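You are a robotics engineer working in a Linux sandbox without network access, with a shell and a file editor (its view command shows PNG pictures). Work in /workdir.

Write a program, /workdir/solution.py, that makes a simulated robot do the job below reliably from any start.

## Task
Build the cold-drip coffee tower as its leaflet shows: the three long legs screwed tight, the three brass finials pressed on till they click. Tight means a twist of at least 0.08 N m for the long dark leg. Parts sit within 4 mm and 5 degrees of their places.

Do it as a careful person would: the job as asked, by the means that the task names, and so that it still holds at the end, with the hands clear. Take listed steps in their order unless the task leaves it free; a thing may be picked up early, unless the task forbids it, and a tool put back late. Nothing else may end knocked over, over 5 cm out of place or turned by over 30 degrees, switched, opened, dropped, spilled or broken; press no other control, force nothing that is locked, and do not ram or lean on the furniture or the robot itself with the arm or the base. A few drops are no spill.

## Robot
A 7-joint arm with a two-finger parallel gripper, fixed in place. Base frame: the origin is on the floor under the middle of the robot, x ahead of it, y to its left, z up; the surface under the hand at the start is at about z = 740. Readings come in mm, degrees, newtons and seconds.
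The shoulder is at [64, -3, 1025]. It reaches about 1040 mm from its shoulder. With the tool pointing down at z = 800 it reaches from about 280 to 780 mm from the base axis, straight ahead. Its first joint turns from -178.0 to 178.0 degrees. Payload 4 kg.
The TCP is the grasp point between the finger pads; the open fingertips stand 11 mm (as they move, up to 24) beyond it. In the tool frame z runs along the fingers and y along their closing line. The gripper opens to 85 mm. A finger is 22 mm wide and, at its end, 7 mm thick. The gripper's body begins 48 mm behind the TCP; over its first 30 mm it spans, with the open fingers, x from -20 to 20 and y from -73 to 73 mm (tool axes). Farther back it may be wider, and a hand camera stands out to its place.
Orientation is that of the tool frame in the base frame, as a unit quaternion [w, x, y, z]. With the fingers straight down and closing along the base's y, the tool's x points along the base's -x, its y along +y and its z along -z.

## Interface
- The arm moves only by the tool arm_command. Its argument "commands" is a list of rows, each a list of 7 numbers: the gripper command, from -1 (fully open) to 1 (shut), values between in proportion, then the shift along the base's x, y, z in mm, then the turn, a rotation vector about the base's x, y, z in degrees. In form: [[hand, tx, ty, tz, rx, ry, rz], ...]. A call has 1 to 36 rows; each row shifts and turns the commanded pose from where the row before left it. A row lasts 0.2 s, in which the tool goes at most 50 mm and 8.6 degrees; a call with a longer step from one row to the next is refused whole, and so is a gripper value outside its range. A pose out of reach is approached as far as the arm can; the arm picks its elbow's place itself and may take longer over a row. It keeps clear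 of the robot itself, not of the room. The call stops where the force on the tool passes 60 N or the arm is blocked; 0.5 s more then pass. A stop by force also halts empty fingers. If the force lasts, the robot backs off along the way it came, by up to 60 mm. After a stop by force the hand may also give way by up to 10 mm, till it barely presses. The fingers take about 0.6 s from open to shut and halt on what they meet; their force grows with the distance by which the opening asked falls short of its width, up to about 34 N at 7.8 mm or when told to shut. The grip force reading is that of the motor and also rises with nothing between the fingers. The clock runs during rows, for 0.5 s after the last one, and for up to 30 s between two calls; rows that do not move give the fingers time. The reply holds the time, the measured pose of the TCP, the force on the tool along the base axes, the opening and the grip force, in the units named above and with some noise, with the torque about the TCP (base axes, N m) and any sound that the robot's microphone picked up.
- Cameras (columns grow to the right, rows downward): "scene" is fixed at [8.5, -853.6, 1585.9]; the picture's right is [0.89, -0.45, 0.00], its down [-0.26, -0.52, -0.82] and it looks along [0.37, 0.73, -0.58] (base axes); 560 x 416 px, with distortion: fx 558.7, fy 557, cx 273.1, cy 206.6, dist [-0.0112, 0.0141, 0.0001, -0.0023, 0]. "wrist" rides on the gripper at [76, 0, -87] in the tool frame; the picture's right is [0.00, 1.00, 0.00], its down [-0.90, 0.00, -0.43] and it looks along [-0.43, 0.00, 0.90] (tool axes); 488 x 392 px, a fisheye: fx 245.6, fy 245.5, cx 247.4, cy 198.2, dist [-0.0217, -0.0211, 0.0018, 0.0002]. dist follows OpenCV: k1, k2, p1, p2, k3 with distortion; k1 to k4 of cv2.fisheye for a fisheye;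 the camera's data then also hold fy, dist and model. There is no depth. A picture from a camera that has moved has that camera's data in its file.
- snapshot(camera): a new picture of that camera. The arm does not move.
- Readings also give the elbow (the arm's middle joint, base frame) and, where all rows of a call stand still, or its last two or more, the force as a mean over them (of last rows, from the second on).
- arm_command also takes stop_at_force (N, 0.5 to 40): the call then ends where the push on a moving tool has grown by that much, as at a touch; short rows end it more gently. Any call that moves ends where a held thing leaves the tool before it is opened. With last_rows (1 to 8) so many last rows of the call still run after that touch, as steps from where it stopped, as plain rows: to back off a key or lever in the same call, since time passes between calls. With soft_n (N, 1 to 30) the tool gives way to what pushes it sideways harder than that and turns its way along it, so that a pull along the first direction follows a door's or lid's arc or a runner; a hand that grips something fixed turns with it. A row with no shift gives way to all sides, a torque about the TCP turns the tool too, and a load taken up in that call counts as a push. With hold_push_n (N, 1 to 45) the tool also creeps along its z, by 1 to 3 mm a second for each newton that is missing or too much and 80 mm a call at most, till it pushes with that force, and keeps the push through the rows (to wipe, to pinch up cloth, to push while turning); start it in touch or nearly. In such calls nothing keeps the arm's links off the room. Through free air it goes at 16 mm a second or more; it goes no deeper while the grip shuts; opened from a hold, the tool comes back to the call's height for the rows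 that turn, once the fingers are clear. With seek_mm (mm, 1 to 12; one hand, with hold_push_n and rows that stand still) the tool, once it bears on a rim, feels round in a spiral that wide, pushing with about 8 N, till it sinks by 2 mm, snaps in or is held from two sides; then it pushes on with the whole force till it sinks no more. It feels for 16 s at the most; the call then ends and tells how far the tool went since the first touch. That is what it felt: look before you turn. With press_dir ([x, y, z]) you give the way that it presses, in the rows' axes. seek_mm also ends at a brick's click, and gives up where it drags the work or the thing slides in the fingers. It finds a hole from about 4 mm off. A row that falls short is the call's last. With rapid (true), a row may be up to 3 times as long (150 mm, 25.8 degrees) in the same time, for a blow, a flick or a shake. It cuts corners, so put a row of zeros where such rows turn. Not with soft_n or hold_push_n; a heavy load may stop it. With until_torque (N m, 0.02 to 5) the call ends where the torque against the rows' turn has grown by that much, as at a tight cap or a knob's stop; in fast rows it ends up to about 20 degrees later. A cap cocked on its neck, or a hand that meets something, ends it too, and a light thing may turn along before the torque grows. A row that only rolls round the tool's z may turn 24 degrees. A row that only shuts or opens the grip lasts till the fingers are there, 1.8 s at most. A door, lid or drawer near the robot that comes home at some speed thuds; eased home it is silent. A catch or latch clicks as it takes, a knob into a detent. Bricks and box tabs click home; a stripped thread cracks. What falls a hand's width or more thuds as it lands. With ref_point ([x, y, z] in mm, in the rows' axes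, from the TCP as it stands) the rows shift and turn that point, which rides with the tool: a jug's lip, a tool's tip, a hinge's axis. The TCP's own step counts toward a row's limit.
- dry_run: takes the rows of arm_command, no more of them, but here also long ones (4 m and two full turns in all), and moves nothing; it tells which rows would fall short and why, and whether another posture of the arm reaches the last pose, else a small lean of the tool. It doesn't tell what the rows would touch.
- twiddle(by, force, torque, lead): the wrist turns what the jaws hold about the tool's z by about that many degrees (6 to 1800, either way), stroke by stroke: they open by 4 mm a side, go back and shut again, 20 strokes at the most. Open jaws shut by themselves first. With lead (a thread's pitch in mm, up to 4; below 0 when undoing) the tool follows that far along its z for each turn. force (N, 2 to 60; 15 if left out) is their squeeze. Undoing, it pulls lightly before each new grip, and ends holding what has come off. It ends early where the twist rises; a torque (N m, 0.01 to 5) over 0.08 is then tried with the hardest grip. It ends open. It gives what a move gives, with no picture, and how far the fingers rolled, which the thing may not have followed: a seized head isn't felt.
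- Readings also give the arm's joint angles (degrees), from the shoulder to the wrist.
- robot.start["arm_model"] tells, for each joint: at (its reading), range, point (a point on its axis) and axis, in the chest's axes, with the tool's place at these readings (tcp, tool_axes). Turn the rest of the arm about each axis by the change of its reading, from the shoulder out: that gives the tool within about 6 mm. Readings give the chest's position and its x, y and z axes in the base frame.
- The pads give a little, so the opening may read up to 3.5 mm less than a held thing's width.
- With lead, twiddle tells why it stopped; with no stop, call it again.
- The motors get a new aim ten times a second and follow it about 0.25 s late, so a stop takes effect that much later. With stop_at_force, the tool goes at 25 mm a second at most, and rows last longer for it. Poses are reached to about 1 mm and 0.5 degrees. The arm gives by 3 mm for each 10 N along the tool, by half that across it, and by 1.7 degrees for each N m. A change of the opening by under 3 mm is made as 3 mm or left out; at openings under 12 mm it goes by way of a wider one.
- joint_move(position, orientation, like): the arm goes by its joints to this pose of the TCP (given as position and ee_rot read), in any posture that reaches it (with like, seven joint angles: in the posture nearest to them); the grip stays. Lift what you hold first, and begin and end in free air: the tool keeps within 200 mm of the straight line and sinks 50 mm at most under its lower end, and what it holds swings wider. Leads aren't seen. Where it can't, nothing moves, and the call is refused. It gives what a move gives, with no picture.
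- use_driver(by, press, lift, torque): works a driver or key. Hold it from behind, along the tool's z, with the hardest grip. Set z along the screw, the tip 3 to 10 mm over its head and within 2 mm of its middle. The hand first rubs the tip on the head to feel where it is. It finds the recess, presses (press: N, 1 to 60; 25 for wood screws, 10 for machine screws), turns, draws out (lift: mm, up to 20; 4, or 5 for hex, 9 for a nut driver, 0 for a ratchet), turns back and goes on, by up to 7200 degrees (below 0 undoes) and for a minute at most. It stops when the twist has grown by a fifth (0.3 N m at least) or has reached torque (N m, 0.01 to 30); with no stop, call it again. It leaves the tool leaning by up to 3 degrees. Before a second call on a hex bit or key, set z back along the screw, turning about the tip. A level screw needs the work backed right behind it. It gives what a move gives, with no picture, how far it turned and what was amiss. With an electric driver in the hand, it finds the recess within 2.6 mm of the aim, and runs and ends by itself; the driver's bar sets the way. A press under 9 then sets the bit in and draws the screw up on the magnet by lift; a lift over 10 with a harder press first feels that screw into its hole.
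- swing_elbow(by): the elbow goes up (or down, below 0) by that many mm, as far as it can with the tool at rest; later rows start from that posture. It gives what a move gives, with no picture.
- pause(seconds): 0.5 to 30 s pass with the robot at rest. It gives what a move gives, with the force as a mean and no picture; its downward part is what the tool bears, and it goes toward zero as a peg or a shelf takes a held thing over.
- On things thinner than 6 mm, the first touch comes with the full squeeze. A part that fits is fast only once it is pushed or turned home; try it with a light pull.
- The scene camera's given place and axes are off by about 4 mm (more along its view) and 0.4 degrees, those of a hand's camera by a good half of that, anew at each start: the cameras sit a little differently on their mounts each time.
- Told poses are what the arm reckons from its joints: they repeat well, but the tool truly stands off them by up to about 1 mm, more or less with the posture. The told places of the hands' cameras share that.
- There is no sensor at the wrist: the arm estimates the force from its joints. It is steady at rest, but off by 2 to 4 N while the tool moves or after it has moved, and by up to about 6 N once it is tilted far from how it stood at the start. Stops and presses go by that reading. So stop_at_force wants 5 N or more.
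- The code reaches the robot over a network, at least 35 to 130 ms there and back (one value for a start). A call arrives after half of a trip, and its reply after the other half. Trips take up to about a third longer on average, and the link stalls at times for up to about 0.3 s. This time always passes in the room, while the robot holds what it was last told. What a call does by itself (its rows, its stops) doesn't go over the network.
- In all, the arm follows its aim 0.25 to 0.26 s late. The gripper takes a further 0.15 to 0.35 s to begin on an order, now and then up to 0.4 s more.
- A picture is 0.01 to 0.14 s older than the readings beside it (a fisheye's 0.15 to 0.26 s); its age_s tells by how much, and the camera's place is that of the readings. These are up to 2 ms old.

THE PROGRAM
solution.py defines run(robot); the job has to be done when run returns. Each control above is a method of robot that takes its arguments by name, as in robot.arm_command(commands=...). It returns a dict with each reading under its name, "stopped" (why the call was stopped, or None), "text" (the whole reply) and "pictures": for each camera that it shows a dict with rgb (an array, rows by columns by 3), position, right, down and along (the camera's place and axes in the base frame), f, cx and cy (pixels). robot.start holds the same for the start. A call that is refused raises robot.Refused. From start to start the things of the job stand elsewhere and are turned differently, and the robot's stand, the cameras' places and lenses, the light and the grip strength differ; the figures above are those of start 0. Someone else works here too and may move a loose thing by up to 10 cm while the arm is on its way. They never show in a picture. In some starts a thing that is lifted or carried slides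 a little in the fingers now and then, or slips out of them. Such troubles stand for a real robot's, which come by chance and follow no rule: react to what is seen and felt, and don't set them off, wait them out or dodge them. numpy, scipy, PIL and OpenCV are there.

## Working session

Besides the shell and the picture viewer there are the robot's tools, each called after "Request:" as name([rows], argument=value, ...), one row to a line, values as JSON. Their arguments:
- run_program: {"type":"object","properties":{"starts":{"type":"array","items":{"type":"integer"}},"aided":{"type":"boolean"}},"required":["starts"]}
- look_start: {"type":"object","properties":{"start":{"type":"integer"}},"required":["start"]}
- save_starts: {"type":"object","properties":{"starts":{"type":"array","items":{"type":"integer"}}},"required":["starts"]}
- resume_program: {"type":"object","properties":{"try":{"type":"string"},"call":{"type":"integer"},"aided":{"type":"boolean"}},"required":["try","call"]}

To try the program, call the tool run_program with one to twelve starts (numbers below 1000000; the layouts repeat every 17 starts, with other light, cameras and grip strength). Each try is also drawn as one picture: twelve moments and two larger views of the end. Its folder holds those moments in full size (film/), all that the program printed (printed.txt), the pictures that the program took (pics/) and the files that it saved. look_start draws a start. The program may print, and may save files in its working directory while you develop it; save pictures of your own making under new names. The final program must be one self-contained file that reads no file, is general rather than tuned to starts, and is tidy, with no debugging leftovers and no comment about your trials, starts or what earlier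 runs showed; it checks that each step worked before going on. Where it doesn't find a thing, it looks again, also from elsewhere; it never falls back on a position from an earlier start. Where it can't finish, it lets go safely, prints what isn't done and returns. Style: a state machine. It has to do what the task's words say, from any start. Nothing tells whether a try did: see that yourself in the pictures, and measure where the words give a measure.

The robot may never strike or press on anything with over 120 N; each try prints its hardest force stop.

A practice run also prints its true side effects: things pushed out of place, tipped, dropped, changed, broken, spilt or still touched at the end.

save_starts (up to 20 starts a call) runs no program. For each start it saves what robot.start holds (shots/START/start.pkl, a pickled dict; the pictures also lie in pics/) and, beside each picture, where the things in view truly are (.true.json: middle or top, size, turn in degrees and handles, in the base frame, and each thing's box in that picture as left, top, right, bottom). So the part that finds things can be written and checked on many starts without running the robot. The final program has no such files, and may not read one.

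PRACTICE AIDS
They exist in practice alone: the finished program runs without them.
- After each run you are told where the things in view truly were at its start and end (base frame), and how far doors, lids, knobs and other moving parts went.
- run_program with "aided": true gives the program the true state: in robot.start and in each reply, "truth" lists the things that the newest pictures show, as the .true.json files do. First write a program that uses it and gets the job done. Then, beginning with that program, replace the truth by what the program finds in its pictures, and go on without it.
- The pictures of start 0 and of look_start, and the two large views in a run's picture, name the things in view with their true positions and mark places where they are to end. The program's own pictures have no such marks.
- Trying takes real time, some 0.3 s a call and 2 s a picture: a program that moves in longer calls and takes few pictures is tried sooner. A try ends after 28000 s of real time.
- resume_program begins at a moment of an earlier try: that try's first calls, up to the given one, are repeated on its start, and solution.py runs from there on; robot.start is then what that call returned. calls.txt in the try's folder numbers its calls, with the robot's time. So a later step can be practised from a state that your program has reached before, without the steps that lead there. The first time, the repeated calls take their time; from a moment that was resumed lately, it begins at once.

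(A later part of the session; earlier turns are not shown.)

View /workdir/tmp/m1.png

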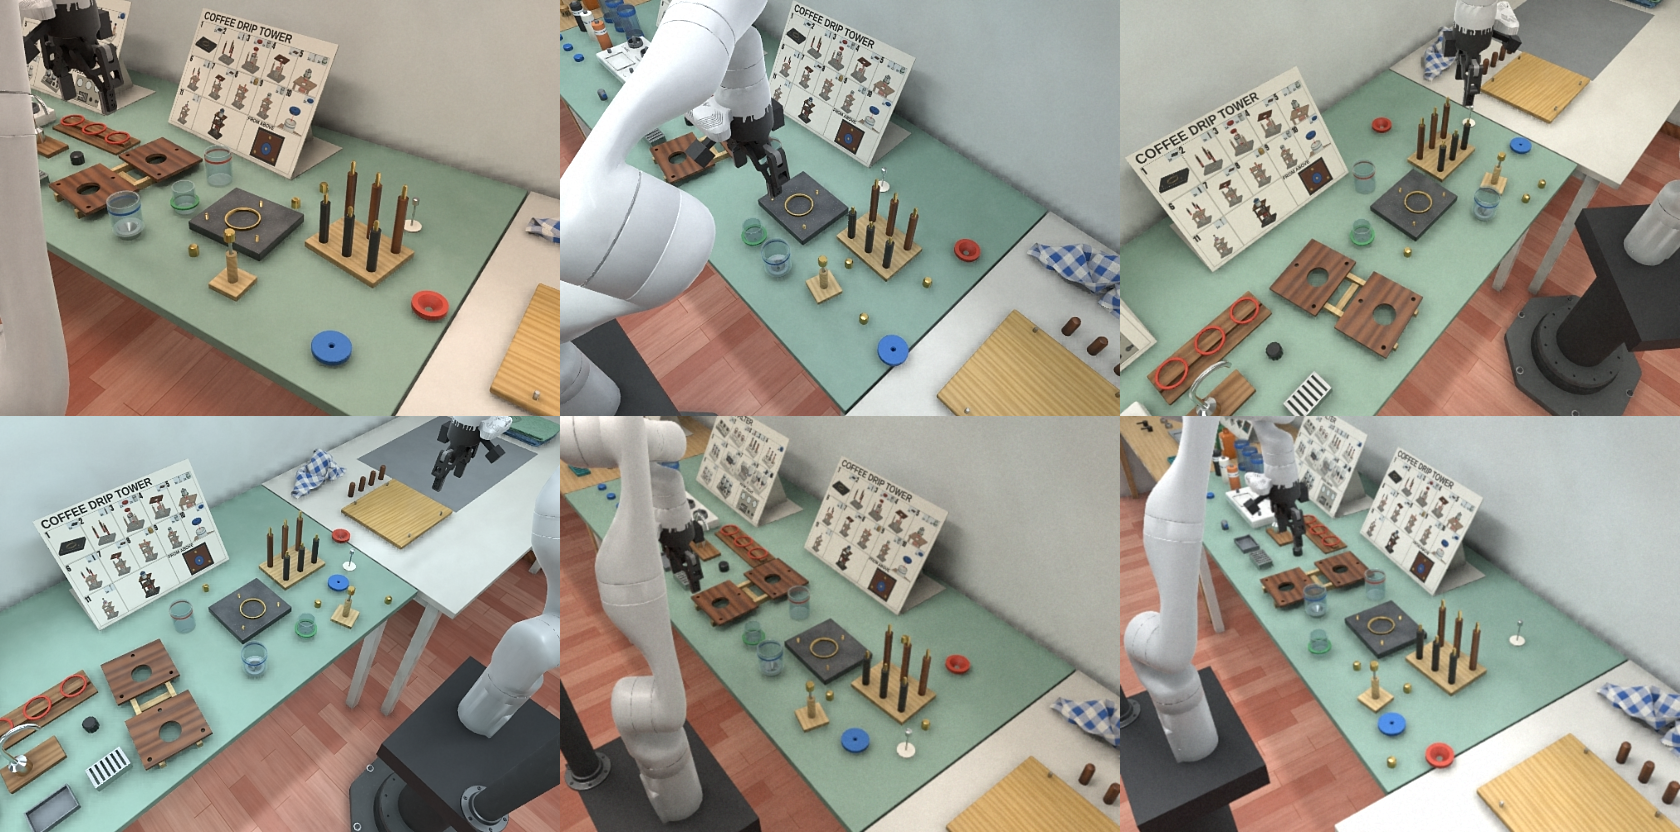

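```bash
cd /workdir; mkdir -p dev; cat > dev/common.py <<'EOF'
import numpy as np, cv2, json, pickle
from scipy.spatial.transform import Rotation as Rot

def unit(v):
    v=np.asarray(v,float); return v/np.linalg.norm(v,axis=-1,keepdims=True)

class Cam:
    def __init__(s,d):
        s.p=np.array(d['position'],float)
        R=np.array([d['right'],d['down'],d['along']],float)
        u,_,vt=np.linalg.svd(R); s.R=u@vt
        s.fx=d['f']; s.fy=d.get('fy',d['f']); s.cx=d['cx']; s.cy=d['cy']
        s.k=np.array(d.get('dist',[0]*5),float); s.fish=d.get('model')=='fisheye'
        s.rgb=d.get('rgb')
        s.K=np.array([[s.fx,0,s.cx],[0,s.fy,s.cy],[0,0,1]])
    def proj(s,P):
        q=(np.asarray(P,float)-s.p)@s.R.T
        x,y,z=q[...,0],q[...,1],q[...,2]
        if s.fish:
            r=np.hypot(x,y)+1e-9; t=np.arctan2(r,z); t2=t*t
            d=t*(1+t2*(s.k[0]+t2*(s.k[1]+t2*(s.k[2]+t2*s.k[3]))))/r
            a,b=x*d,y*d
        else:
            z=np.maximum(z,1e-3); x=x/z;y=y/z; r2=x*x+y*y
            g=1+r2*(s.k[0]+r2*(s.k[1]+r2*s.k[4]))
            a=x*g+2*s.k[2]*x*y+s.k[3]*(r2+2*x*x); b=y*g+s.k[2]*(r2+2*y*y)+2*s.k[3]*x*y
        return np.stack([s.fx*a+s.cx,s.fy*b+s.cy],-1)
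    def ray(s,uv):
        uv=np.asarray(uv,float); a=(uv[...,0]-s.cx)/s.fx; b=(uv[...,1]-s.cy)/s.fy
        if s.fish:
            d=np.hypot(a,b)+1e-9; t=d.copy()
            for _ in range(12):
                t2=t*t; t=d/(1+t2*(s.k[0]+t2*(s.k[1]+t2*(s.k[2]+t2*s.k[3]))))
            v=np.stack([a/d*np.sin(t),b/d*np.sin(t),np.cos(t)],-1)
        else:
            x,y=a.copy(),b.copy()
            for _ in range(8):
                r2=x*x+y*y; g=1+r2*(s.k[0]+r2*(s.k[1]+r2*s.k[4]))
                x,y=(a-2*s.k[2]*x*y-s.k[3]*(r2+2*x*x))/g,(b-s.k[2]*(r2+2*y*y)-2*s.k[3]*x*y)/g
            v=unit(np.stack([x,y,np.ones_like(x)],-1))
        return v@s.R
    def onz(s,uv,z):
        v=s.ray(uv); return s.p+v*((z-s.p[2])/v[...,2])[...,None]

def load(png):
    d=json.load(open(png[:-4]+'.json')); d['rgb']=cv2.imread(png)[...,::-1].copy(); return Cam(d)
def save(name,rgb): cv2.imwrite(name,np.ascontiguousarray(rgb[...,::-1]))
def plane_view(c,o,ex,ey,w,h,res):
    xs=(np.arange(int(w/res))+.5)*res-w/2; ys=(np.arange(int(h/res))+.5)*res-h/2
    P=np.asarray(o,float)+xs[None,:,None]*np.asarray(ex,float)+ys[:,None,None]*np.asarray(ey,float)
    uv=c.proj(P).astype(np.float32)
    return cv2.remap(c.rgb,uv[...,0],uv[...,1],cv2.INTER_CUBIC)
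def tri(cams,uvs):
    A=np.zeros((3,3));b=np.zeros(3)
    for c,uv in zip(cams,uvs):
        v=c.ray(np.array(uv,float)); M=np.eye(3)-np.outer(v,v); A+=M; b+=M@c.p
    return np.linalg.solve(A,b)
EOF
python3 -c "
import sys; sys.path.insert(0,'dev')
from common import *
c=load('shots/0/pics/000_scene.png')
f=lambda x,y:np.array([120+(x+.5)/4-.5,20+(y+.5)/4-.5])
print(c.onz(f(482,465),740),c.onz(f(778,708),740),c.onz(f(992,635),740))
print('base',[c.onz(f(*p),756).round() for p in [(415,778),(620,727),(745,868),(528,930),(557,820)]])
for z in (900,950,1000): print(c.onz(f(640,120),z),c.onz(f(982,305),z))
"
```

```text
[627.5233126  620.68716803 740.        ] [665.39746498 212.61953957 740.        ] [847.60253058 224.96060826 740.        ]
base [array([408., 226., 756.]), array([549., 219., 756.]), array([549.,  53., 756.]), array([409.,  58., 756.]), array([469., 146., 756.])]
[899.90588204 876.4874586  900.        ] [945.56225983 407.70392427 900.        ]
[834.92513542 750.36940505 950.        ] [877.25330373 315.75874828 950.        ]
[ 769.94438881  624.2513515  1000.        ] [ 808.94434763  223.81357229 1000.        ]
```

```bash
cd /workdir; cat > dev/arm0.py <<'EOF'
import numpy as np, pickle
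from scipy.spatial.transform import Rotation as Rot
def q2r(q): return Rot.from_quat([q[1],q[2],q[3],q[0]])
def r2q(r):
    q=r.as_quat(); return [float(q[3]),float(q[0]),float(q[1]),float(q[2])]
def down(yaw,tilt=0):
    # tool x points along azimuth yaw; tilt>0 swings tool z toward the azimuth
    return Rot.from_euler('z',yaw,degrees=True)*Rot.from_euler('y',-tilt,degrees=True)*Rot.from_euler('x',180,degrees=True)
class Arm:
    def __init__(s,robot):
        s.r=robot; s.last=robot.start; s.g=-1.0
    @property
    def p(s): return np.array(s.last['position'])
    @property
    def R(s): return q2r(s.last['ee_rot'])
    def cmd(s,rows,**k):
        s.last=s.r.arm_command(commands=[[float(x) for x in r] for r in rows],**k); return s.last
    def move(s,p,R=None,step=45,rot=8,**k):
        R=s.R if R is None else R
        d=np.array(p,float)-s.p; w=(R*s.R.inv()).as_rotvec(degrees=True)
        n=int(max(1,np.ceil(np.linalg.norm(d)/step),np.ceil(np.linalg.norm(w)/rot)))
        rows=[[s.g,*(d/n),*(w/n)]]*n
        while rows:
            s.cmd(rows[:36],**k); rows=rows[36:]
            if s.last['stopped']: break
        s.show('move',p); return s.last
    def show(s,tag,p=None):
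        l=s.last
        print(tag,None if p is None else np.round(p,1),'t',l['t'],'p',l['position'],'F',l['wrist_force'],'T',l['ft_torque'],'o',l['opening'],l['finger_force'],'j',l['joint angles'],'stop',l['stopped'],flush=True)
    def snap(s,cam='wrist'):
        return s.r.snapshot(camera=cam)
EOF
cat dev/arm0.py > solution.py; cat >> solution.py <<'EOF'
def run(robot):
    a=Arm(robot)
    a.move([400,330,1080]); print(a.last['text'], a.last.keys(), a.last['pictures'].keys())
    a.move(a.p,down(90)); a.move(a.p,down(0))
    r=a.snap(); print(r['text'], r.keys())
    n=np.array([-0.87,0,0.5]); up=np.array([0.5,0,0.87])
    o=np.array([655,420,740.])
    a.move(o+up*180+n*200,down(0,60)); a.snap()
    for v,sgn in ((200,1),(115,-1)):
        for y in (-150,-50,50,150)[::sgn]:
            a.move(o+up*v+n*(65 if v>150 else 75)+[0,y,0],down(0,60 if v>150 else 50)); a.snap()
    a.move(o+up*180+n*200,down(0,60))
    a.move([450,300,1050],down(0))
    for p in ([450,140,1000],[450,140,880],[400,465,880],[400,330,900],[500,330,900],[350,195,900],[340,-150,860],[330,0,930],[580,-50,950],[580,130,930]):
        a.move([a.p[0],a.p[1],980]); a.move([p[0],p[1],980]); a.move(p); a.snap()
    a.snap('scene')
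EOF
```

```text
(no output)
```

Request:
run_program(starts=[0], aided=true)

```text
start 0: the program ran to its end; ended at 65 s after 65 calls; force stops 0; side effects: none; picture: runs/002_start0/film.png
truly, at the start (base frame, mm): walnut plate middle [385.0, 465.0, 762.0], turned -88.0 degrees; walnut plate middle [555.0, 470.0, 762.0], turned -88.0 degrees; short black post middle [587.0, 8.0, 806.0], turned -94.0 degrees; short black post middle [583.0, -47.0, 806.0], turned -94.0 degrees; short black post middle [580.0, -102.0, 806.0], turned -94.0 degrees; red banded beaker middle [362.0, 195.0, 777.0], turned 97.0 degrees; red funnel lid middle [372.0, -186.0, 747.0], turned 72.0 degrees; green flanged cylinder middle [458.0, 305.0, 769.0], turned 111.0 degrees; stalked filter disc middle [634.0, 105.0, 775.0], turned -26.0 degrees; blue banded tank middle [560.0, 342.0, 780.0], turned -13.0 degrees; blue tank lid middle [440.0, -94.0, 747.0], turned -66.0 degrees; valve pin middle [337.0, -9.0, 804.0], turned -118.0 degrees; long dark leg middle [657.0, 4.0, 824.0], turned -94.0 degrees; brass finial middle [291.0, -90.0, 750.0], turned 9.0 degrees; long dark leg middle [653.0, -51.0, 824.0], turned -94.0 degrees; brass finial middle [286.0, 94.0, 750.0], turned -138.0 degrees
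truly, at the end (base frame, mm): walnut plate middle [385.0, 465.0, 762.0], turned -88.0 degrees; walnut plate middle [555.0, 470.0, 762.0], turned -88.0 degrees; short black post middle [587.0, 8.0, 806.0], turned -94.0 degrees; short black post middle [583.0, -47.0, 806.0], turned -94.0 degrees; short black post middle [580.0, -102.0, 806.0], turned -94.0 degrees; red banded beaker middle [362.0, 195.0, 777.0], turned 97.0 degrees; red funnel lid middle [372.0, -186.0, 747.0], turned 72.0 degrees; green flanged cylinder middle [458.0, 305.0, 769.0], turned 111.0 degrees; stalked filter disc middle [634.0, 105.0, 775.0], turned -26.0 degrees; blue banded tank middle [560.0, 342.0, 780.0], turned -13.0 degrees; blue tank lid middle [440.0, -94.0, 747.0], turned -66.0 degrees; valve pin middle [337.0, -9.0, 804.0], turned -118.0 degrees; long dark leg middle [657.0, 4.0, 824.0], turned -94.0 degrees; brass finial middle [291.0, -90.0, 750.0], turned 9.0 degrees; long dark leg middle [653.0, -51.0, 824.0], turned -94.0 degrees; brass finial middle [286.0, 94.0, 750.0], turned -138.0 degrees
2, 2.0] T [0.23, 0.14, 0.13] o 85.3 0.0 j [54.5, 42.0, 32.6, 77.7, -23.0, 66.8, -19.6] stop None
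move [500.5 329.8 980. ] t 45.1 p [499.3, 329.6, 980.9] F [0.0, -0.4, 0.3] T [0.1, -0.04, 0.03] o 85.3 0.2 j [54.2, 37.5, 33.4, 69.8, -20.0, 78.1, -22.5] stop None
move [350 195 980] t 46.9 p [349.4, 194.6, 978.7] F [-0.1, 0.1, 1.9] T [-0.03, -0.01, 0.05] o 85.3 0.2 j [65.8, 10.8, 38.0, 109.9, -7.5, 61.6, -24.7] stop None
move [350 195 900] t 47.9 p [350.2, 195.3, 900.1] F [0.5, -2.7, 1.2] T [0.41, 0.1, 0.08] o 85.3 0.1 j [61.2, 18.6, 34.8, 117.7, -14.2, 47.7, -18.2] stop None
move [350.2 195.3 980. ] t 49.0 p [350.7, 195.0, 980.1] F [0.3, 0.2, 0.0] T [0.01, 0.05, 0.02] o 85.3 0.0 j [64.3, 10.7, 36.3, 109.5, -7.1, 61.8, -25.2] stop None
move [ 340 -150  980] t 51.3 p [339.3, -149.7, 980.3] F [0.9, 0.2, 0.8] T [0.11, 0.21, 0.03] o 85.3 0.2 j [28.1, 8.5, 64.5, 115.0, -8.9, 61.6, 40.4] stop None
move [ 340 -150  860] t 52.5 p [340.0, -149.8, 859.6] F [-0.7, -0.4, 1.9] T [0.11, -0.01, 0.07] o 85.3 0.0 j [11.9, 24.4, 53.0, 126.9, -29.6, 41.8, 61.4] stop None
move [ 340.  -149.8  980. ] t 53.8 p [340.6, -149.5, 980.4] F [-0.8, -1.7, 0.4] T [0.23, -0.12, 0.1] o 85.3 0.0 j [27.2, 8.3, 63.3, 115.0, -8.6, 61.3, 39.9] stop None
move [330   0 980] t 55.4 p [329.1, 1.4, 979.2] F [0.3, -0.7, -0.7] T [0.21, 0.03, 0.06] o 85.3 0.0 j [47.6, -2.5, 46.5, 121.6, 2.2, 60.0, -2.2] stop None
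move [330   0 930] t 56.4 p [330.4, -1.7, 929.9] F [-1.1, -1.9, 0.1] T [0.3, -0.14, 0.05] o 85.3 0.0 j [44.2, 4.5, 48.3, 127.6, -4.4, 49.5, 6.8] stop None
move [330.4  -1.7 980. ] t 57.5 p [330.7, -1.0, 980.5] F [0.4, -0.6, -1.5] T [0.11, -0.02, 0.12] o 85.3 0.0 j [46.3, -2.4, 46.0, 121.3, 1.9, 60.1, -1.3] stop None
move [580 -50 980] t 59.3 p [580.6, -50.7, 980.0] F [0.4, -1.1, 0.6] T [0.06, 0.07, 0.09] o 85.3 0.0 j [19.2, 36.6, 45.2, 76.1, -25.6, 77.8, 25.6] stop None
move [580 -50 950] t 60.0 p [579.3, -50.4, 950.1] F [0.9, -0.8, 0.0] T [0.11, 0.15, -0.05] o 85.3 0.2 j [19.2, 37.7, 44.1, 80.1, -26.5, 72.7, 26.6] stop None
move [579.3 -50.4 980. ] t 60.9 p [580.0, -49.8, 980.1] F [0.0, -0.9, 0.7] T [0.22, -0.02, 0.05] o 85.3 0.0 j [19.1, 36.0, 44.5, 76.7, -25.1, 76.9, 25.3] stop None
move [580 130 980] t 63.1 p [579.9, 128.8, 980.2] F [-0.3, -1.1, 0.2] T [0.18, -0.06, 0.06] o 85.3 0.1 j [37.0, 37.7, 43.5, 73.4, -25.4, 78.4, 5.3] stop None
move [580 130 930] t 64.8 p [580.4, 131.0, 929.0] F [-0.9, 0.1, 1.0] T [-0.01, -0.06, 0.04] o 85.3 0.1 j [37.6, 40.7, 43.2, 78.6, -28.1, 71.4, 7.4] stop None
```

```bash
cd /workdir; ls runs/002_start0 runs/002_start0/pics; head -c 7000 runs/002_start0/printed.txt; head -30 runs/002_start0/calls.txt
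```

```text
runs/002_start0:
calls.txt
film
film.png
pics
printed.txt
solution.py

runs/002_start0/pics:
000_scene.json
000_scene.png
000_wrist.json
000_wrist.png
005_wrist.json
005_wrist.png
007_wrist.json
007_wrist.png
009_wrist.json
009_wrist.png
012_wrist.json
012_wrist.png
014_wrist.json
014_wrist.png
016_wrist.json
016_wrist.png
018_wrist.json
018_wrist.png
021_wrist.json
021_wrist.png
023_wrist.json
023_wrist.png
025_wrist.json
025_wrist.png
032_wrist.json
032_wrist.png
037_wrist.json
037_wrist.png
042_wrist.json
042_wrist.png
046_wrist.json
046_wrist.png
051_wrist.json
051_wrist.png
055_wrist.json
055_wrist.png
060_wrist.json
060_wrist.png
065_wrist.json
065_wrist.png
069_wrist.json
069_wrist.png
074_wrist.json
074_wrist.png
075_scene.json
075_scene.png
move [ 400  330 1080] t 1.4 p [400.6, 329.7, 1080.1] F [-0.7, 0.0, -1.0] T [0.05, -0.09, 0.05] o 85.3 0.0 j [44.2, 22.4, 0.5, 72.0, -0.3, 85.6, 136.4] stop None
t: 1.4
position: [400.6, 329.7, 1080.1]
ee_rot: [-0.001, 0.0, 1.0, 0.001]
wrist_force: [-0.7, 0.0, -1.0]
ft_torque: [0.05, -0.09, 0.05]
opening: 85.3
finger_force: 0.0
joint angles: [44.2, 22.4, 0.5, 72.0, -0.3, 85.6, 136.4]
elbow: [179.1, 108.0, 1414.0]
joints allow a turn about the tool's z of: [360.0, -40.0]
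chest position: [0.0, -0.1, 1024.8]
chest axes: [[1.0, 0.0, 0.0], [0.0, 1.0, 0.0], [0.0, 0.0, 1.0]] dict_keys(['stopped', 'text', 't', 'position', 'ee_rot', 'wrist_force', 'ft_torque', 'opening', 'finger_force', 'joint angles', 'elbow', "joints allow a turn about the tool's z of", 'chest position', 'chest axes', 'truth', 'pictures']) dict_keys([])
move [ 400.6  329.7 1080.1] t 4.3 p [400.2, 329.5, 1080.2] F [0.2, 0.1, 1.2] T [0.02, 0.11, 0.02] o 85.3 0.0 j [56.2, 22.7, 19.6, 72.5, -7.6, 86.1, 52.6] stop None
move [ 400.2  329.5 1080.2] t 7.3 p [399.7, 329.6, 1079.6] F [0.2, -0.5, 0.4] T [0.07, 0.04, 0.06] o 85.3 0.0 j [67.1, 24.4, 37.7, 73.3, -14.9, 87.1, -31.3] stop None
taken dict_keys(['stopped', 'text', 'taken', 'truth', 'pictures'])
move [571.  420.  996.6] t 9.6 p [571.2, 420.0, 997.5] F [0.5, -0.7, 0.8] T [0.12, 0.17, 0.15] o 85.3 0.0 j [96.5, 51.7, 65.4, 96.2, 11.0, 17.3, -69.7] stop None
move [698.4 270.  946.5] t 11.3 p [698.2, 270.4, 945.1] F [0.0, -0.8, 2.1] T [0.15, 0.33, 0.14] o 85.3 0.1 j [71.0, 51.8, 57.8, 104.8, 14.6, -10.4, -62.5] stop None
move [698.4 370.  946.5] t 12.6 p [698.3, 370.2, 947.5] F [0.4, -0.6, 2.0] T [0.16, 0.39, 0.1] o 85.3 0.2 j [75.7, 56.6, 56.6, 90.1, 10.1, 5.8, -64.2] stop None
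move [698.4 470.  946.5] t 14.1 p [698.5, 470.1, 946.7] F [0.0, 0.6, 1.2] T [0.2, 0.35, -0.16] o 85.3 0.1 j [76.4, 62.7, 55.1, 71.9, 6.8, 20.9, -66.6] stop None
move [698.4 570.  946.5] t 15.6 p [699.2, 569.9, 946.2] F [-1.5, 0.0, 2.4] T [0.23, 0.31, -0.04] o 85.3 0.1 j [72.3, 70.8, 52.9, 44.9, 4.7, 40.3, -67.8] stop None
move [647.2 570.  877.6] t 16.6 p [646.5, 570.0, 878.5] F [0.4, -0.3, 0.5] T [0.15, 0.2, 0.01] o 85.3 0.0 j [74.2, 69.7, 46.7, 50.7, 1.8, 40.6, -65.7] stop None
move [647.2 470.  877.6] t 18.1 p [646.6, 469.4, 877.5] F [-0.2, 1.1, 1.6] T [0.09, 0.22, -0.13] o 85.3 0.1 j [75.6, 60.7, 46.6, 75.3, 3.4, 23.8, -62.2] stop None
move [647.2 370.  877.6] t 19.3 p [647.5, 370.5, 876.6] F [-1.5, 0.0, 1.7] T [0.11, 0.21, 0.08] o 85.3 0.0 j [74.0, 54.6, 47.9, 94.3, 5.5, 7.1, -59.0] stop None
move [647.2 270.  877.6] t 20.6 p [647.1, 270.6, 877.5] F [-0.7, 1.1, 0.9] T [0.1, 0.16, -0.21] o 85.3 0.0 j [67.9, 49.0, 47.4, 108.1, 8.8, -6.2, -53.9] stop None
move [571.  420.  996.6] t 22.4 p [571.5, 420.0, 996.6] F [-0.3, 1.3, 3.1] T [0.02, 0.59, -0.15] o 85.3 0.0 j [97.4, 53.0, 67.5, 96.7, 5.3, 16.3, -64.9] stop None
move [ 450  300 1050] t 24.6 p [450.3, 298.7, 1051.1] F [0.6, -0.8, 0.3] T [0.14, 0.12, 0.05] o 85.3 0.1 j [58.8, 27.2, 35.9, 74.0, -15.6, 83.4, -24.3] stop None
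move [450.3 298.7 980. ] t 25.6 p [449.9, 298.9, 978.4] F [1.7, -0.2, 1.3] T [0.12, 0.29, 0.1] o 85.3 0.1 j [58.5, 30.0, 34.1, 83.4, -17.0, 71.8, -22.7] stop None
move [450 140 980] t 27.0 p [450.3, 140.1, 981.1] F [-0.7, -0.1, -0.5] T [0.01, -0.01, 0.11] o 85.3 0.1 j [47.1, 19.9, 37.5, 98.4, -13.3, 66.0, -5.9] stop None
move [ 450  140 1000] t 27.8 p [449.8, 140.2, 1000.1] F [-0.7, -0.3, 0.7] T [0.19, -0.12, -0.05] o 85.3 0.0 j [47.6, 18.7, 37.7, 96.2, -12.1, 69.1, -7.0] stop None
move [449.8 140.2 980. ] t 28.6 p [449.7, 140.6, 979.5] F [1.2, -0.8, 2.2] T [0.16, 0.13, 0.05] o 85.3 0.0 j [48.4, 20.3, 39.1, 98.6, -13.8, 66.0, -5.4] stop None
move [450 140 980] t 29.4 p [450.6, 140.1, 979.3] F [1.0, -0.8, 2.3] T [0.14, 0.21, 0.09] o 85.3 0.1 j [48.3, 20.3, 39.1, 98.5, -13.8, 66.0, -5.3] stop None
move [450 140 880] t 30.6 p [449.9, 139.8, 880.9] F [-0.1, -0.9, 0.6] T [0.19, 0.03, 0.03] o 85.3 0.1 j [43.9, 28.2, 34.3, 107.9, -20.2, 50.0, 0.3] stop None
move [449.9 139.8 980. ] t 32.1 p [449.1, 140.1, 980.2] F [-0.1, -0.1, 0.0] T [0.08, 0.01, 0.1] o 85.3 0.0 j [48.3, 20.0, 38.9, 98.7, -13.6, 65.8, -5.6] stop None
move [400 465 980] t 35.0 p [401.9, 464.6, 979.8] F [-0.5, -0.4, 0.6] T [0.06, -0.04, 0.08] o 85.3 0.1 j [68.8, 41.4, 32.5, 62.4, -21.0, 81.4, -40.1] stop None
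move [400 465 880] t 36.9 p [399.1, 464.8, 880.2] F [0.3, -1.4, 0.2] T [0.29, 0.1, 0.08] o 85.3 0.1 j [69.7, 46.2, 31.2, 72.8, -23.8, 67.2, -37.3] stop None
move [399.1 464.8 980. ] t 38.3 p [399.2, 464.6, 979.8] F [-1.6, -1.7, -0.1] T [0.29, -0.24, 0.09] o 85.3 0.1 j [69.0, 41.1, 32.0, 62.9, -20.5, 81.0, -40.6] stop None
move [400 330 980] t 39.6 p [399.3, 330.2, 980.6] F [-0.2, -0.8, 0.1] T [0.19, 0.04, 0.05] o 85.3 0.1 j [66.8, 27.5, 35.1, 87.1, -16.4, 70.4, -29.4] stop None
move [400 330 900] t 40.6 p [400.5, 329.9, 899.3] F [-0.3, -0.1, 1.6] T [0.06, 0.08, 0.03] o 85.3 0.1 j [64.7, 32.9, 32.0, 94.6, -19.7, 58.2, -26.4] stop None
move [400.5 329.9 980. ] t 41.9 p [400.1, 330.3, 981.1] F [-0.1, -0.7, -0.4] T [0.2, 0.07, 0.08] o 85.3 0.1 j [66.9, 27.6, 35.2, 87.0, -16.4, 70.5, -29.3] stop None
move [500 330 980] t 43.0 p [501.0, 330.3, 978.8] F [-0.5, -2.1, 0.3] T [0.35, -0.06, -0.01] o 85.3 0.0 j [53.8, 38.0, 32.9, 69.2, -19.9, 78.4, -22.5] stop None
move [500 330 900] t 44.0 p [500.5, 329.8, 900.2] F [0.2, -1.2, 2.0] T [0.23, 0.14, 0.13] o 85.3 0.0 j [54.5, 42.0, 32.6, 77.7, -23.0, 66.8, -19.6] stop None
move [500.5 329.8 980. ] t 45.1 p [499.3, 329.6, 980.9] F [0.0, -0.4, 0.3] T [0.1, -0.04, 0.03] o 85.3 0.2 j [54.2, 37.5, 33.4, 69.8, -20.0, 78.1, -22.5] stop None
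move [350 195 980] t 46.9 p [349.4, 194.6, 978.7] F [-0.1, 0.1, 1.9] T [-0.03, -0.01, 0.05] o 85.3 0.2 j [65.8, 10.8, 38.0, 109.9, -7.5, 61.6, -24.7] stop None
move [350 195 900] t 47.9 p [350.2, 195.3, 900.1] F [0.5, -2.7, 1.2] T [0.41, 0.1, 0.08] o 85.3 0.1 j [61.2, 18.6, 34.8, 117.7, -14.2, 47.7, -18.2] stop None
move [350.2 195.3 980. ] t 49.0 p [350.7, 195.0, 980.1] F [0.3, 0.2, 0.0] T [0.01, 0.05, 0.02] o 85.3 0.0 j [64.3, 10.7, 36.3, 109.5, -7.1, 61.8, -25.2] stop None
move [ 340 -150  980] t 51.3 p [339.3, -149.7, 980.3] F [0.9, 0.2, 0.8] T [0.11, 0.21, 0.03] o 85.3 0.2 j [28.1, 8.5, 64.5, 115.0, -8.9, 61.6, 40.4] stop None
move [ 340 -150  860] t 52.5 p [340.0, -149.8, 859.6] F [-0.7, -0.4, 1.9] T [0.11, -0.01, 0.07] o 85.3 0.0 j [11.9, 24.4, 53.0, 126.9, -29.6, 41.8, 61.4] stop None
move [ 340.  -149.8  980. ] t 53.8 p [340.6, -149.5, 980.4] F [-0.8, -1.7, 0.4] T [0.23, -0.12, 0.1] o 85.3 0.0 j [27.2, 8.3, 63.3, 115.0, -8.6, 61.3, 39.9] stop None
move [330   0 980] t 55.4 p [329.1, 1.4, 979.2] F [0.3, -0.7, -0.7] T [0.21, 0.03, 0.06] o 85.3 0.0 j [47.6, -2.5, 46.5, 121.6, 2.2, 60.0, -2.2] stop None
move [330   0 930] t 56.4 p [330.4, -1.7, 929.9] F [-1.1, -1.9, 0.1] T [0.3, -0.14, 0.05] o 85.3 0.0 j [44.2, 4.5, 48.3, 127.6, -4.4, 49.5, 6.8] stop None
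move [330.4  -1.7 980. ] t 57.5 p [330.7, -1.0, 980.5] F [0.4, -0.6, -1.5] T [0.11, -0.02, 0.12] o 85.3 0.0 j [46.3, -2.4, 46.0, 121.31 1.4 s arm_command
2 4.3 s arm_command
3 7.3 s arm_command
4 7.4 s snapshot
5 9.6 s arm_command
6 9.7 s snapshot
7 11.3 s arm_command
8 11.4 s snapshot
9 12.6 s arm_command
10 12.7 s snapshot
11 14.1 s arm_command
12 14.2 s snapshot
13 15.6 s arm_command
14 15.6 s snapshot
15 16.6 s arm_command
16 16.7 s snapshot
17 18.1 s arm_command
18 18.1 s snapshot
19 19.3 s arm_command
20 19.4 s snapshot
21 20.6 s arm_command
22 20.7 s snapshot
23 22.4 s arm_command
24 24.6 s arm_command
25 25.6 s arm_command
26 27.0 s arm_command
27 27.8 s arm_command
28 27.9 s snapshot
29 28.6 s arm_command
30 29.4 s arm_command
```

View /workdir/runs/002_start0/film.png

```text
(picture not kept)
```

```bash
cd /workdir; python3 -c "
import sys; sys.path.insert(0,'dev')
from common import *
n=np.array([-0.87,0,0.5]); up=np.array([0.5,0,0.87]); o=np.array([655,420,740.])
ims=[]
for k,y in zip((9,12,14,16),(-150,-50,50,150)):
    c=load(f'runs/002_start0/pics/{k:03d}_wrist.png')
    ims.append(cv2.resize(c.rgb[0:300,60:430],None,fx=2.4,fy=2.4,interpolation=cv2.INTER_CUBIC))
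save('tmp/a.png',np.vstack([np.hstack([ims[3],ims[2]]),np.hstack([ims[1],ims[0]])]))
ims=[]
for k in (18,21,23,25):
    c=load(f'runs/002_start0/pics/{k:03d}_wrist.png')
    ims.append(cv2.resize(c.rgb[0:300,60:430],None,fx=2.4,fy=2.4,interpolation=cv2.INTER_CUBIC))
save('tmp/b.png',np.vstack([np.hstack(ims[:2]),np.hstack(ims[2:])]))
"
```

```text
(no output)
```

View /workdir/tmp/a.png

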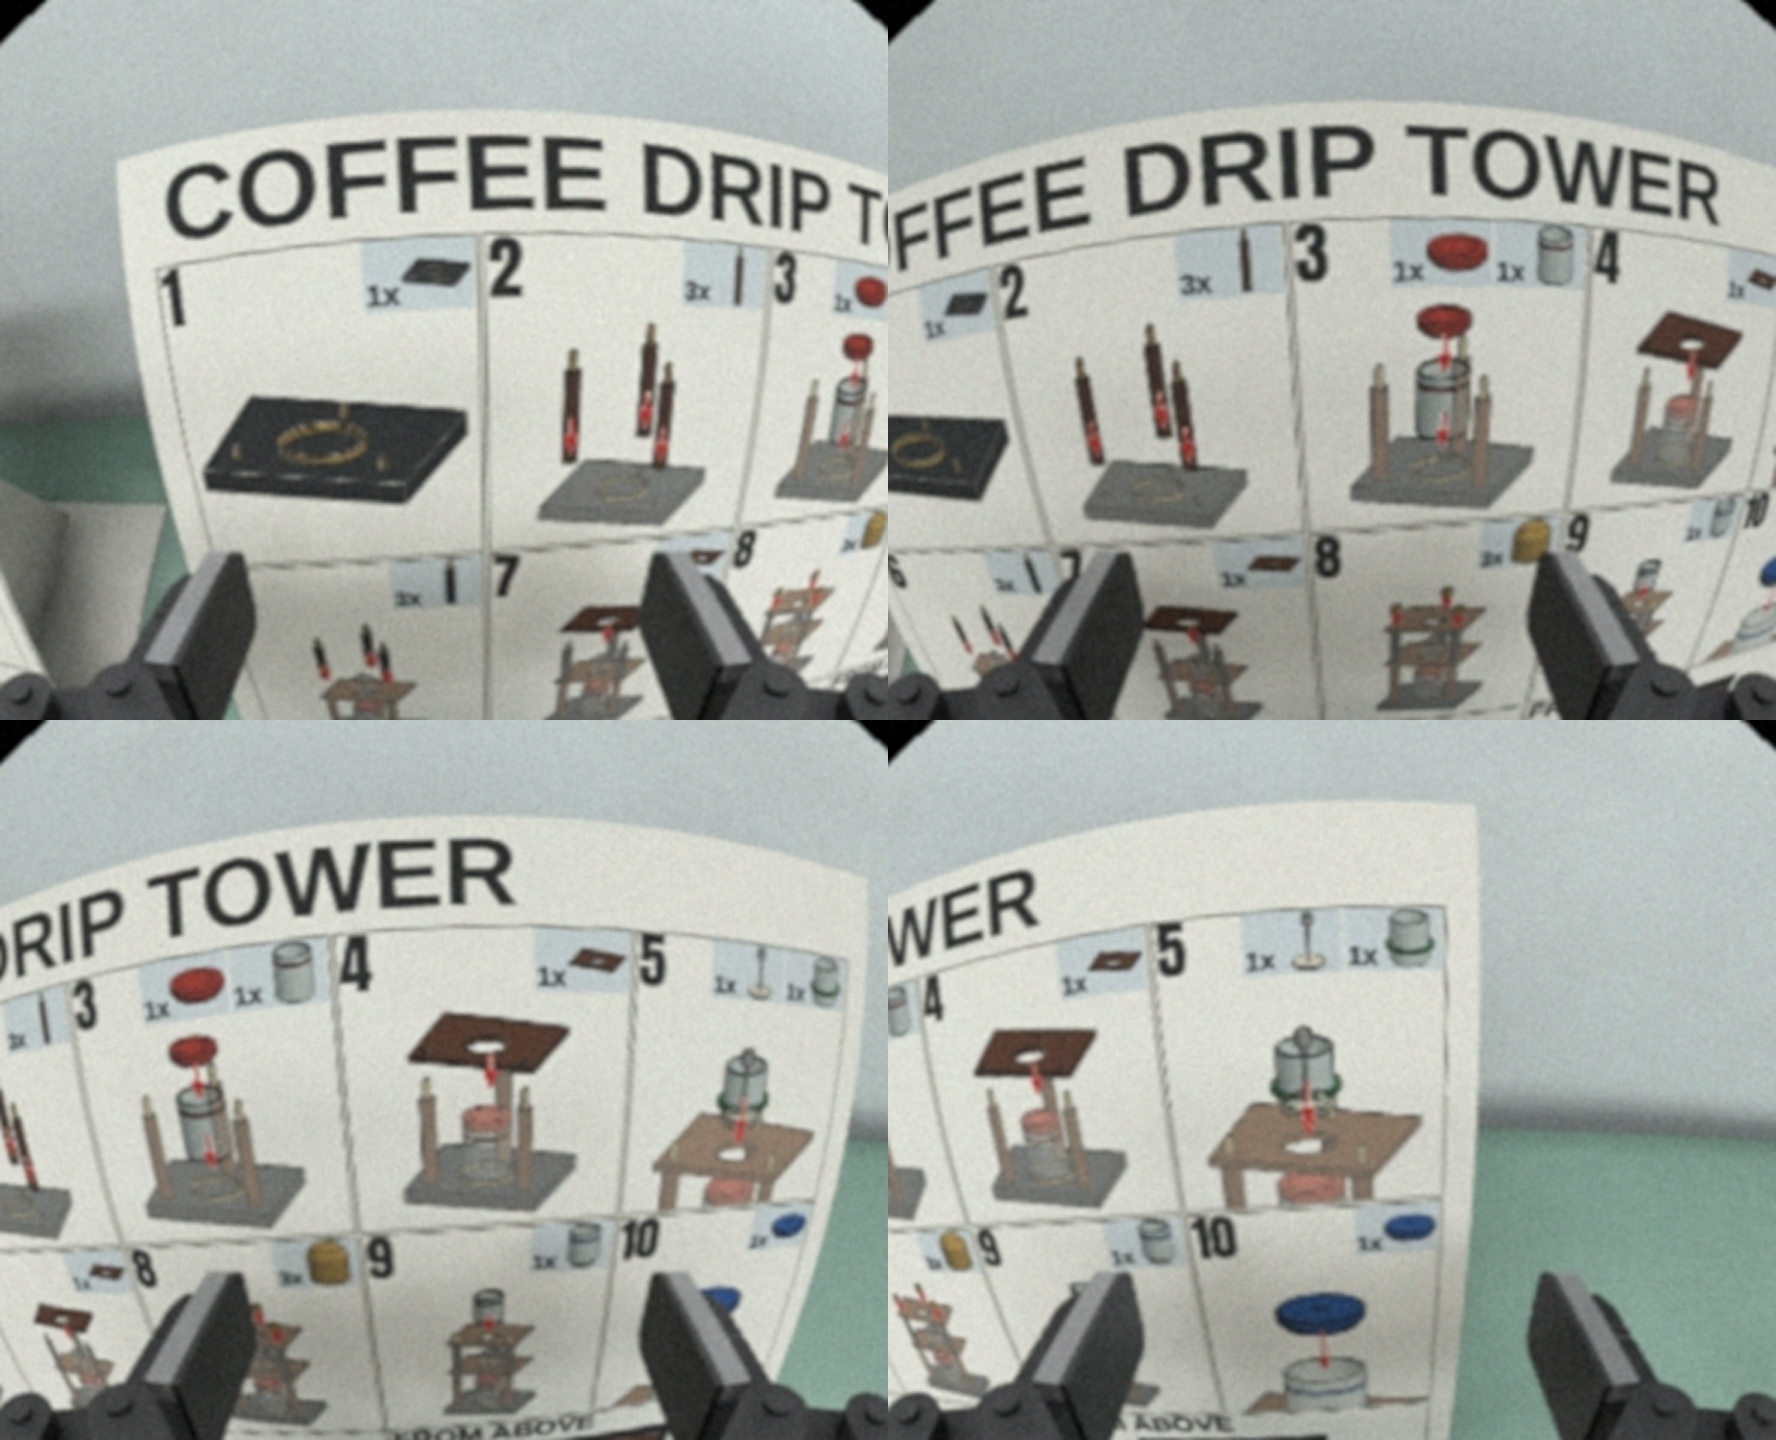

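View /workdir/tmp/b.png

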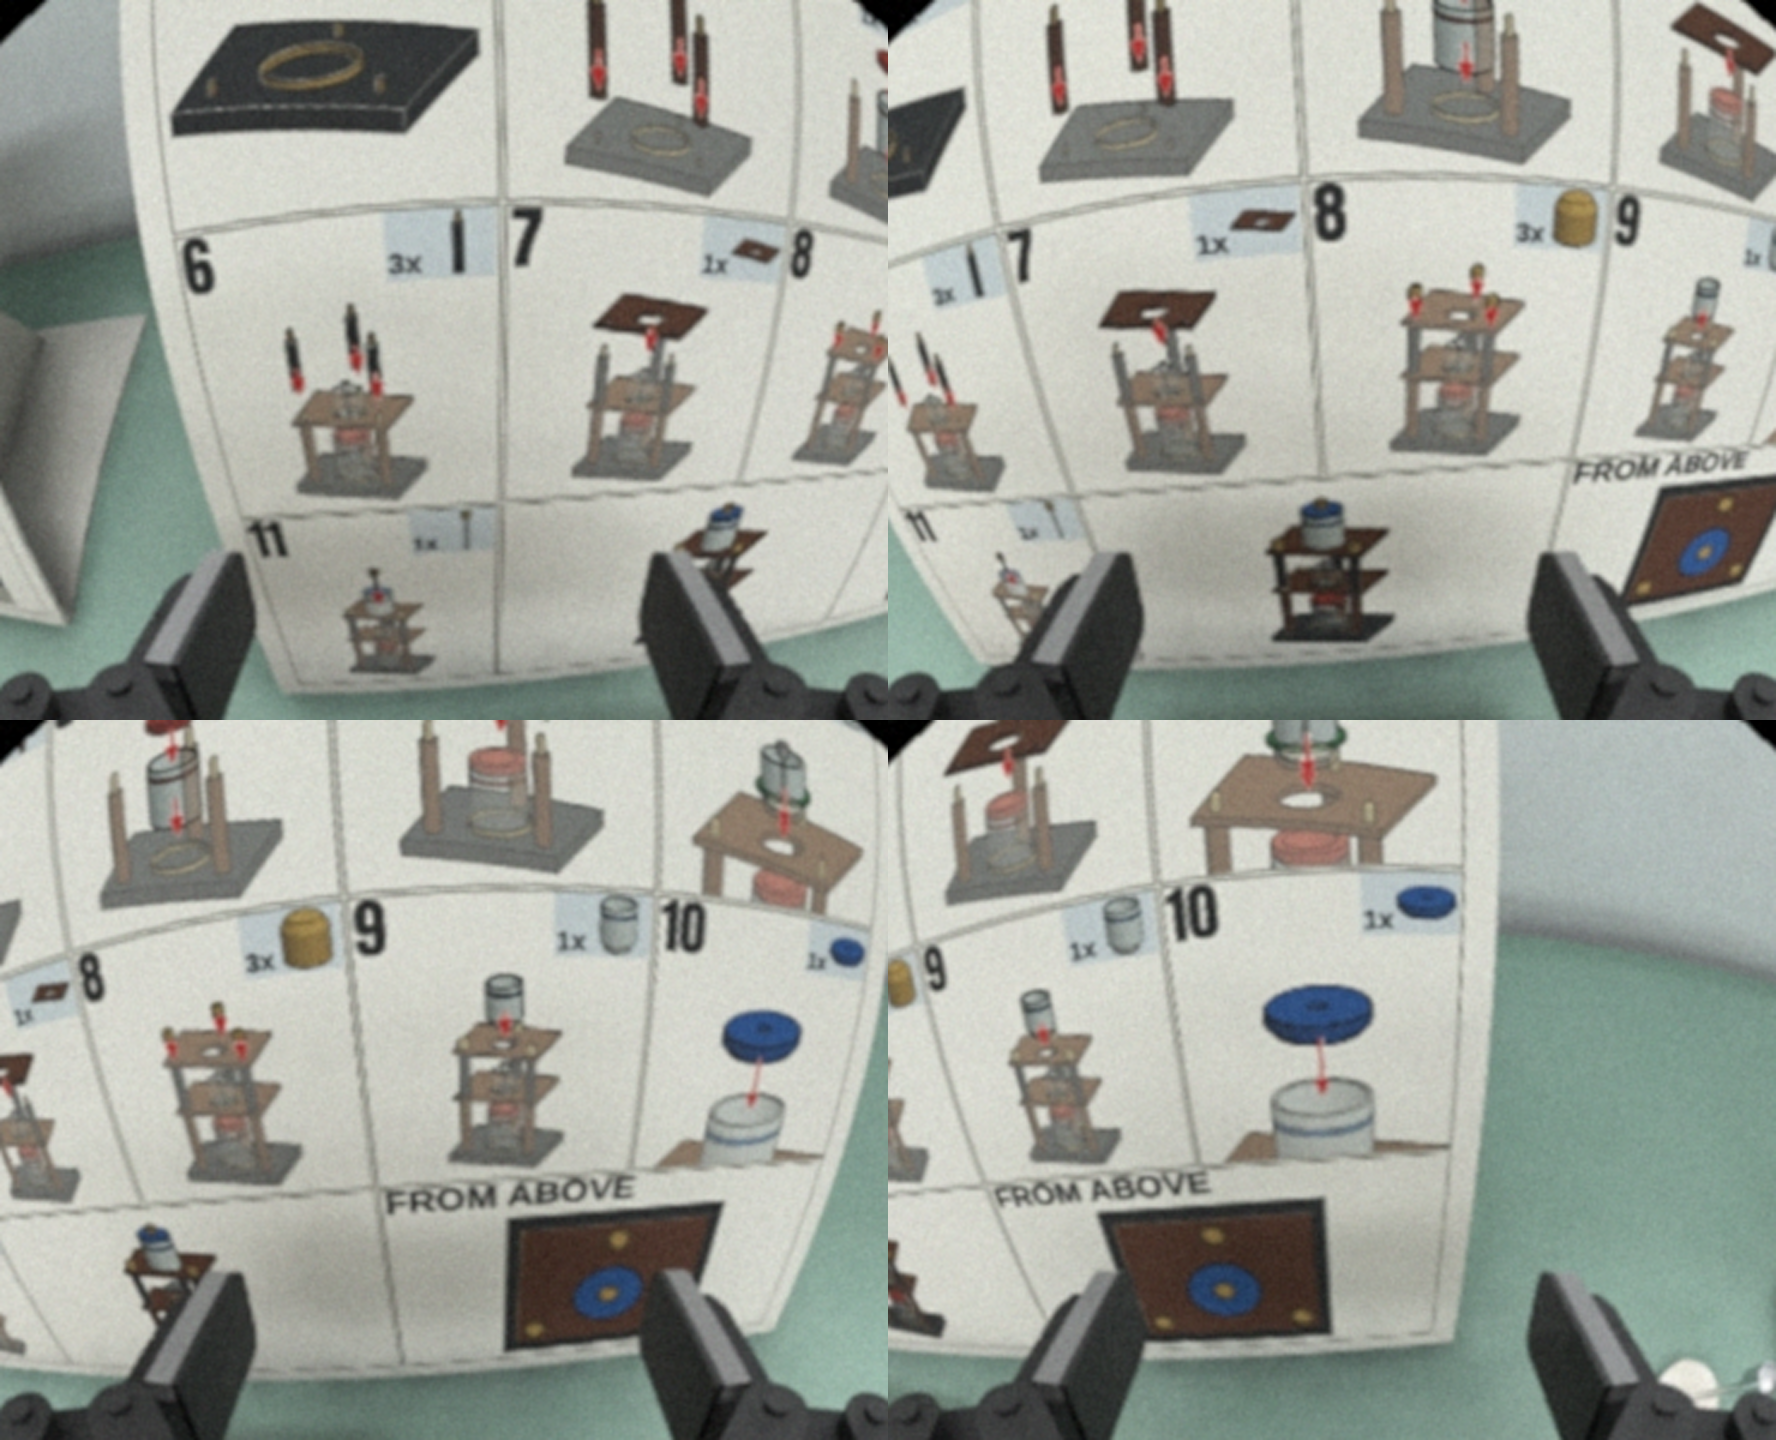

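```bash
cd /workdir; python3 -c "
import sys; sys.path.insert(0,'dev')
from common import *
ims=[]
for k in (32,37,42,46,51,55,60,65,69,74):
    c=load(f'runs/002_start0/pics/{k:03d}_wrist.png')
    ims.append(cv2.resize(c.rgb,None,fx=1.8,fy=1.8,interpolation=cv2.INTER_CUBIC))
save('tmp/a.png',np.vstack([np.hstack(ims[:2]),np.hstack(ims[2:4])]))
save('tmp/b.png',np.vstack([np.hstack(ims[4:6]),np.hstack(ims[6:8])]))
"
```

```text
(no output)
```

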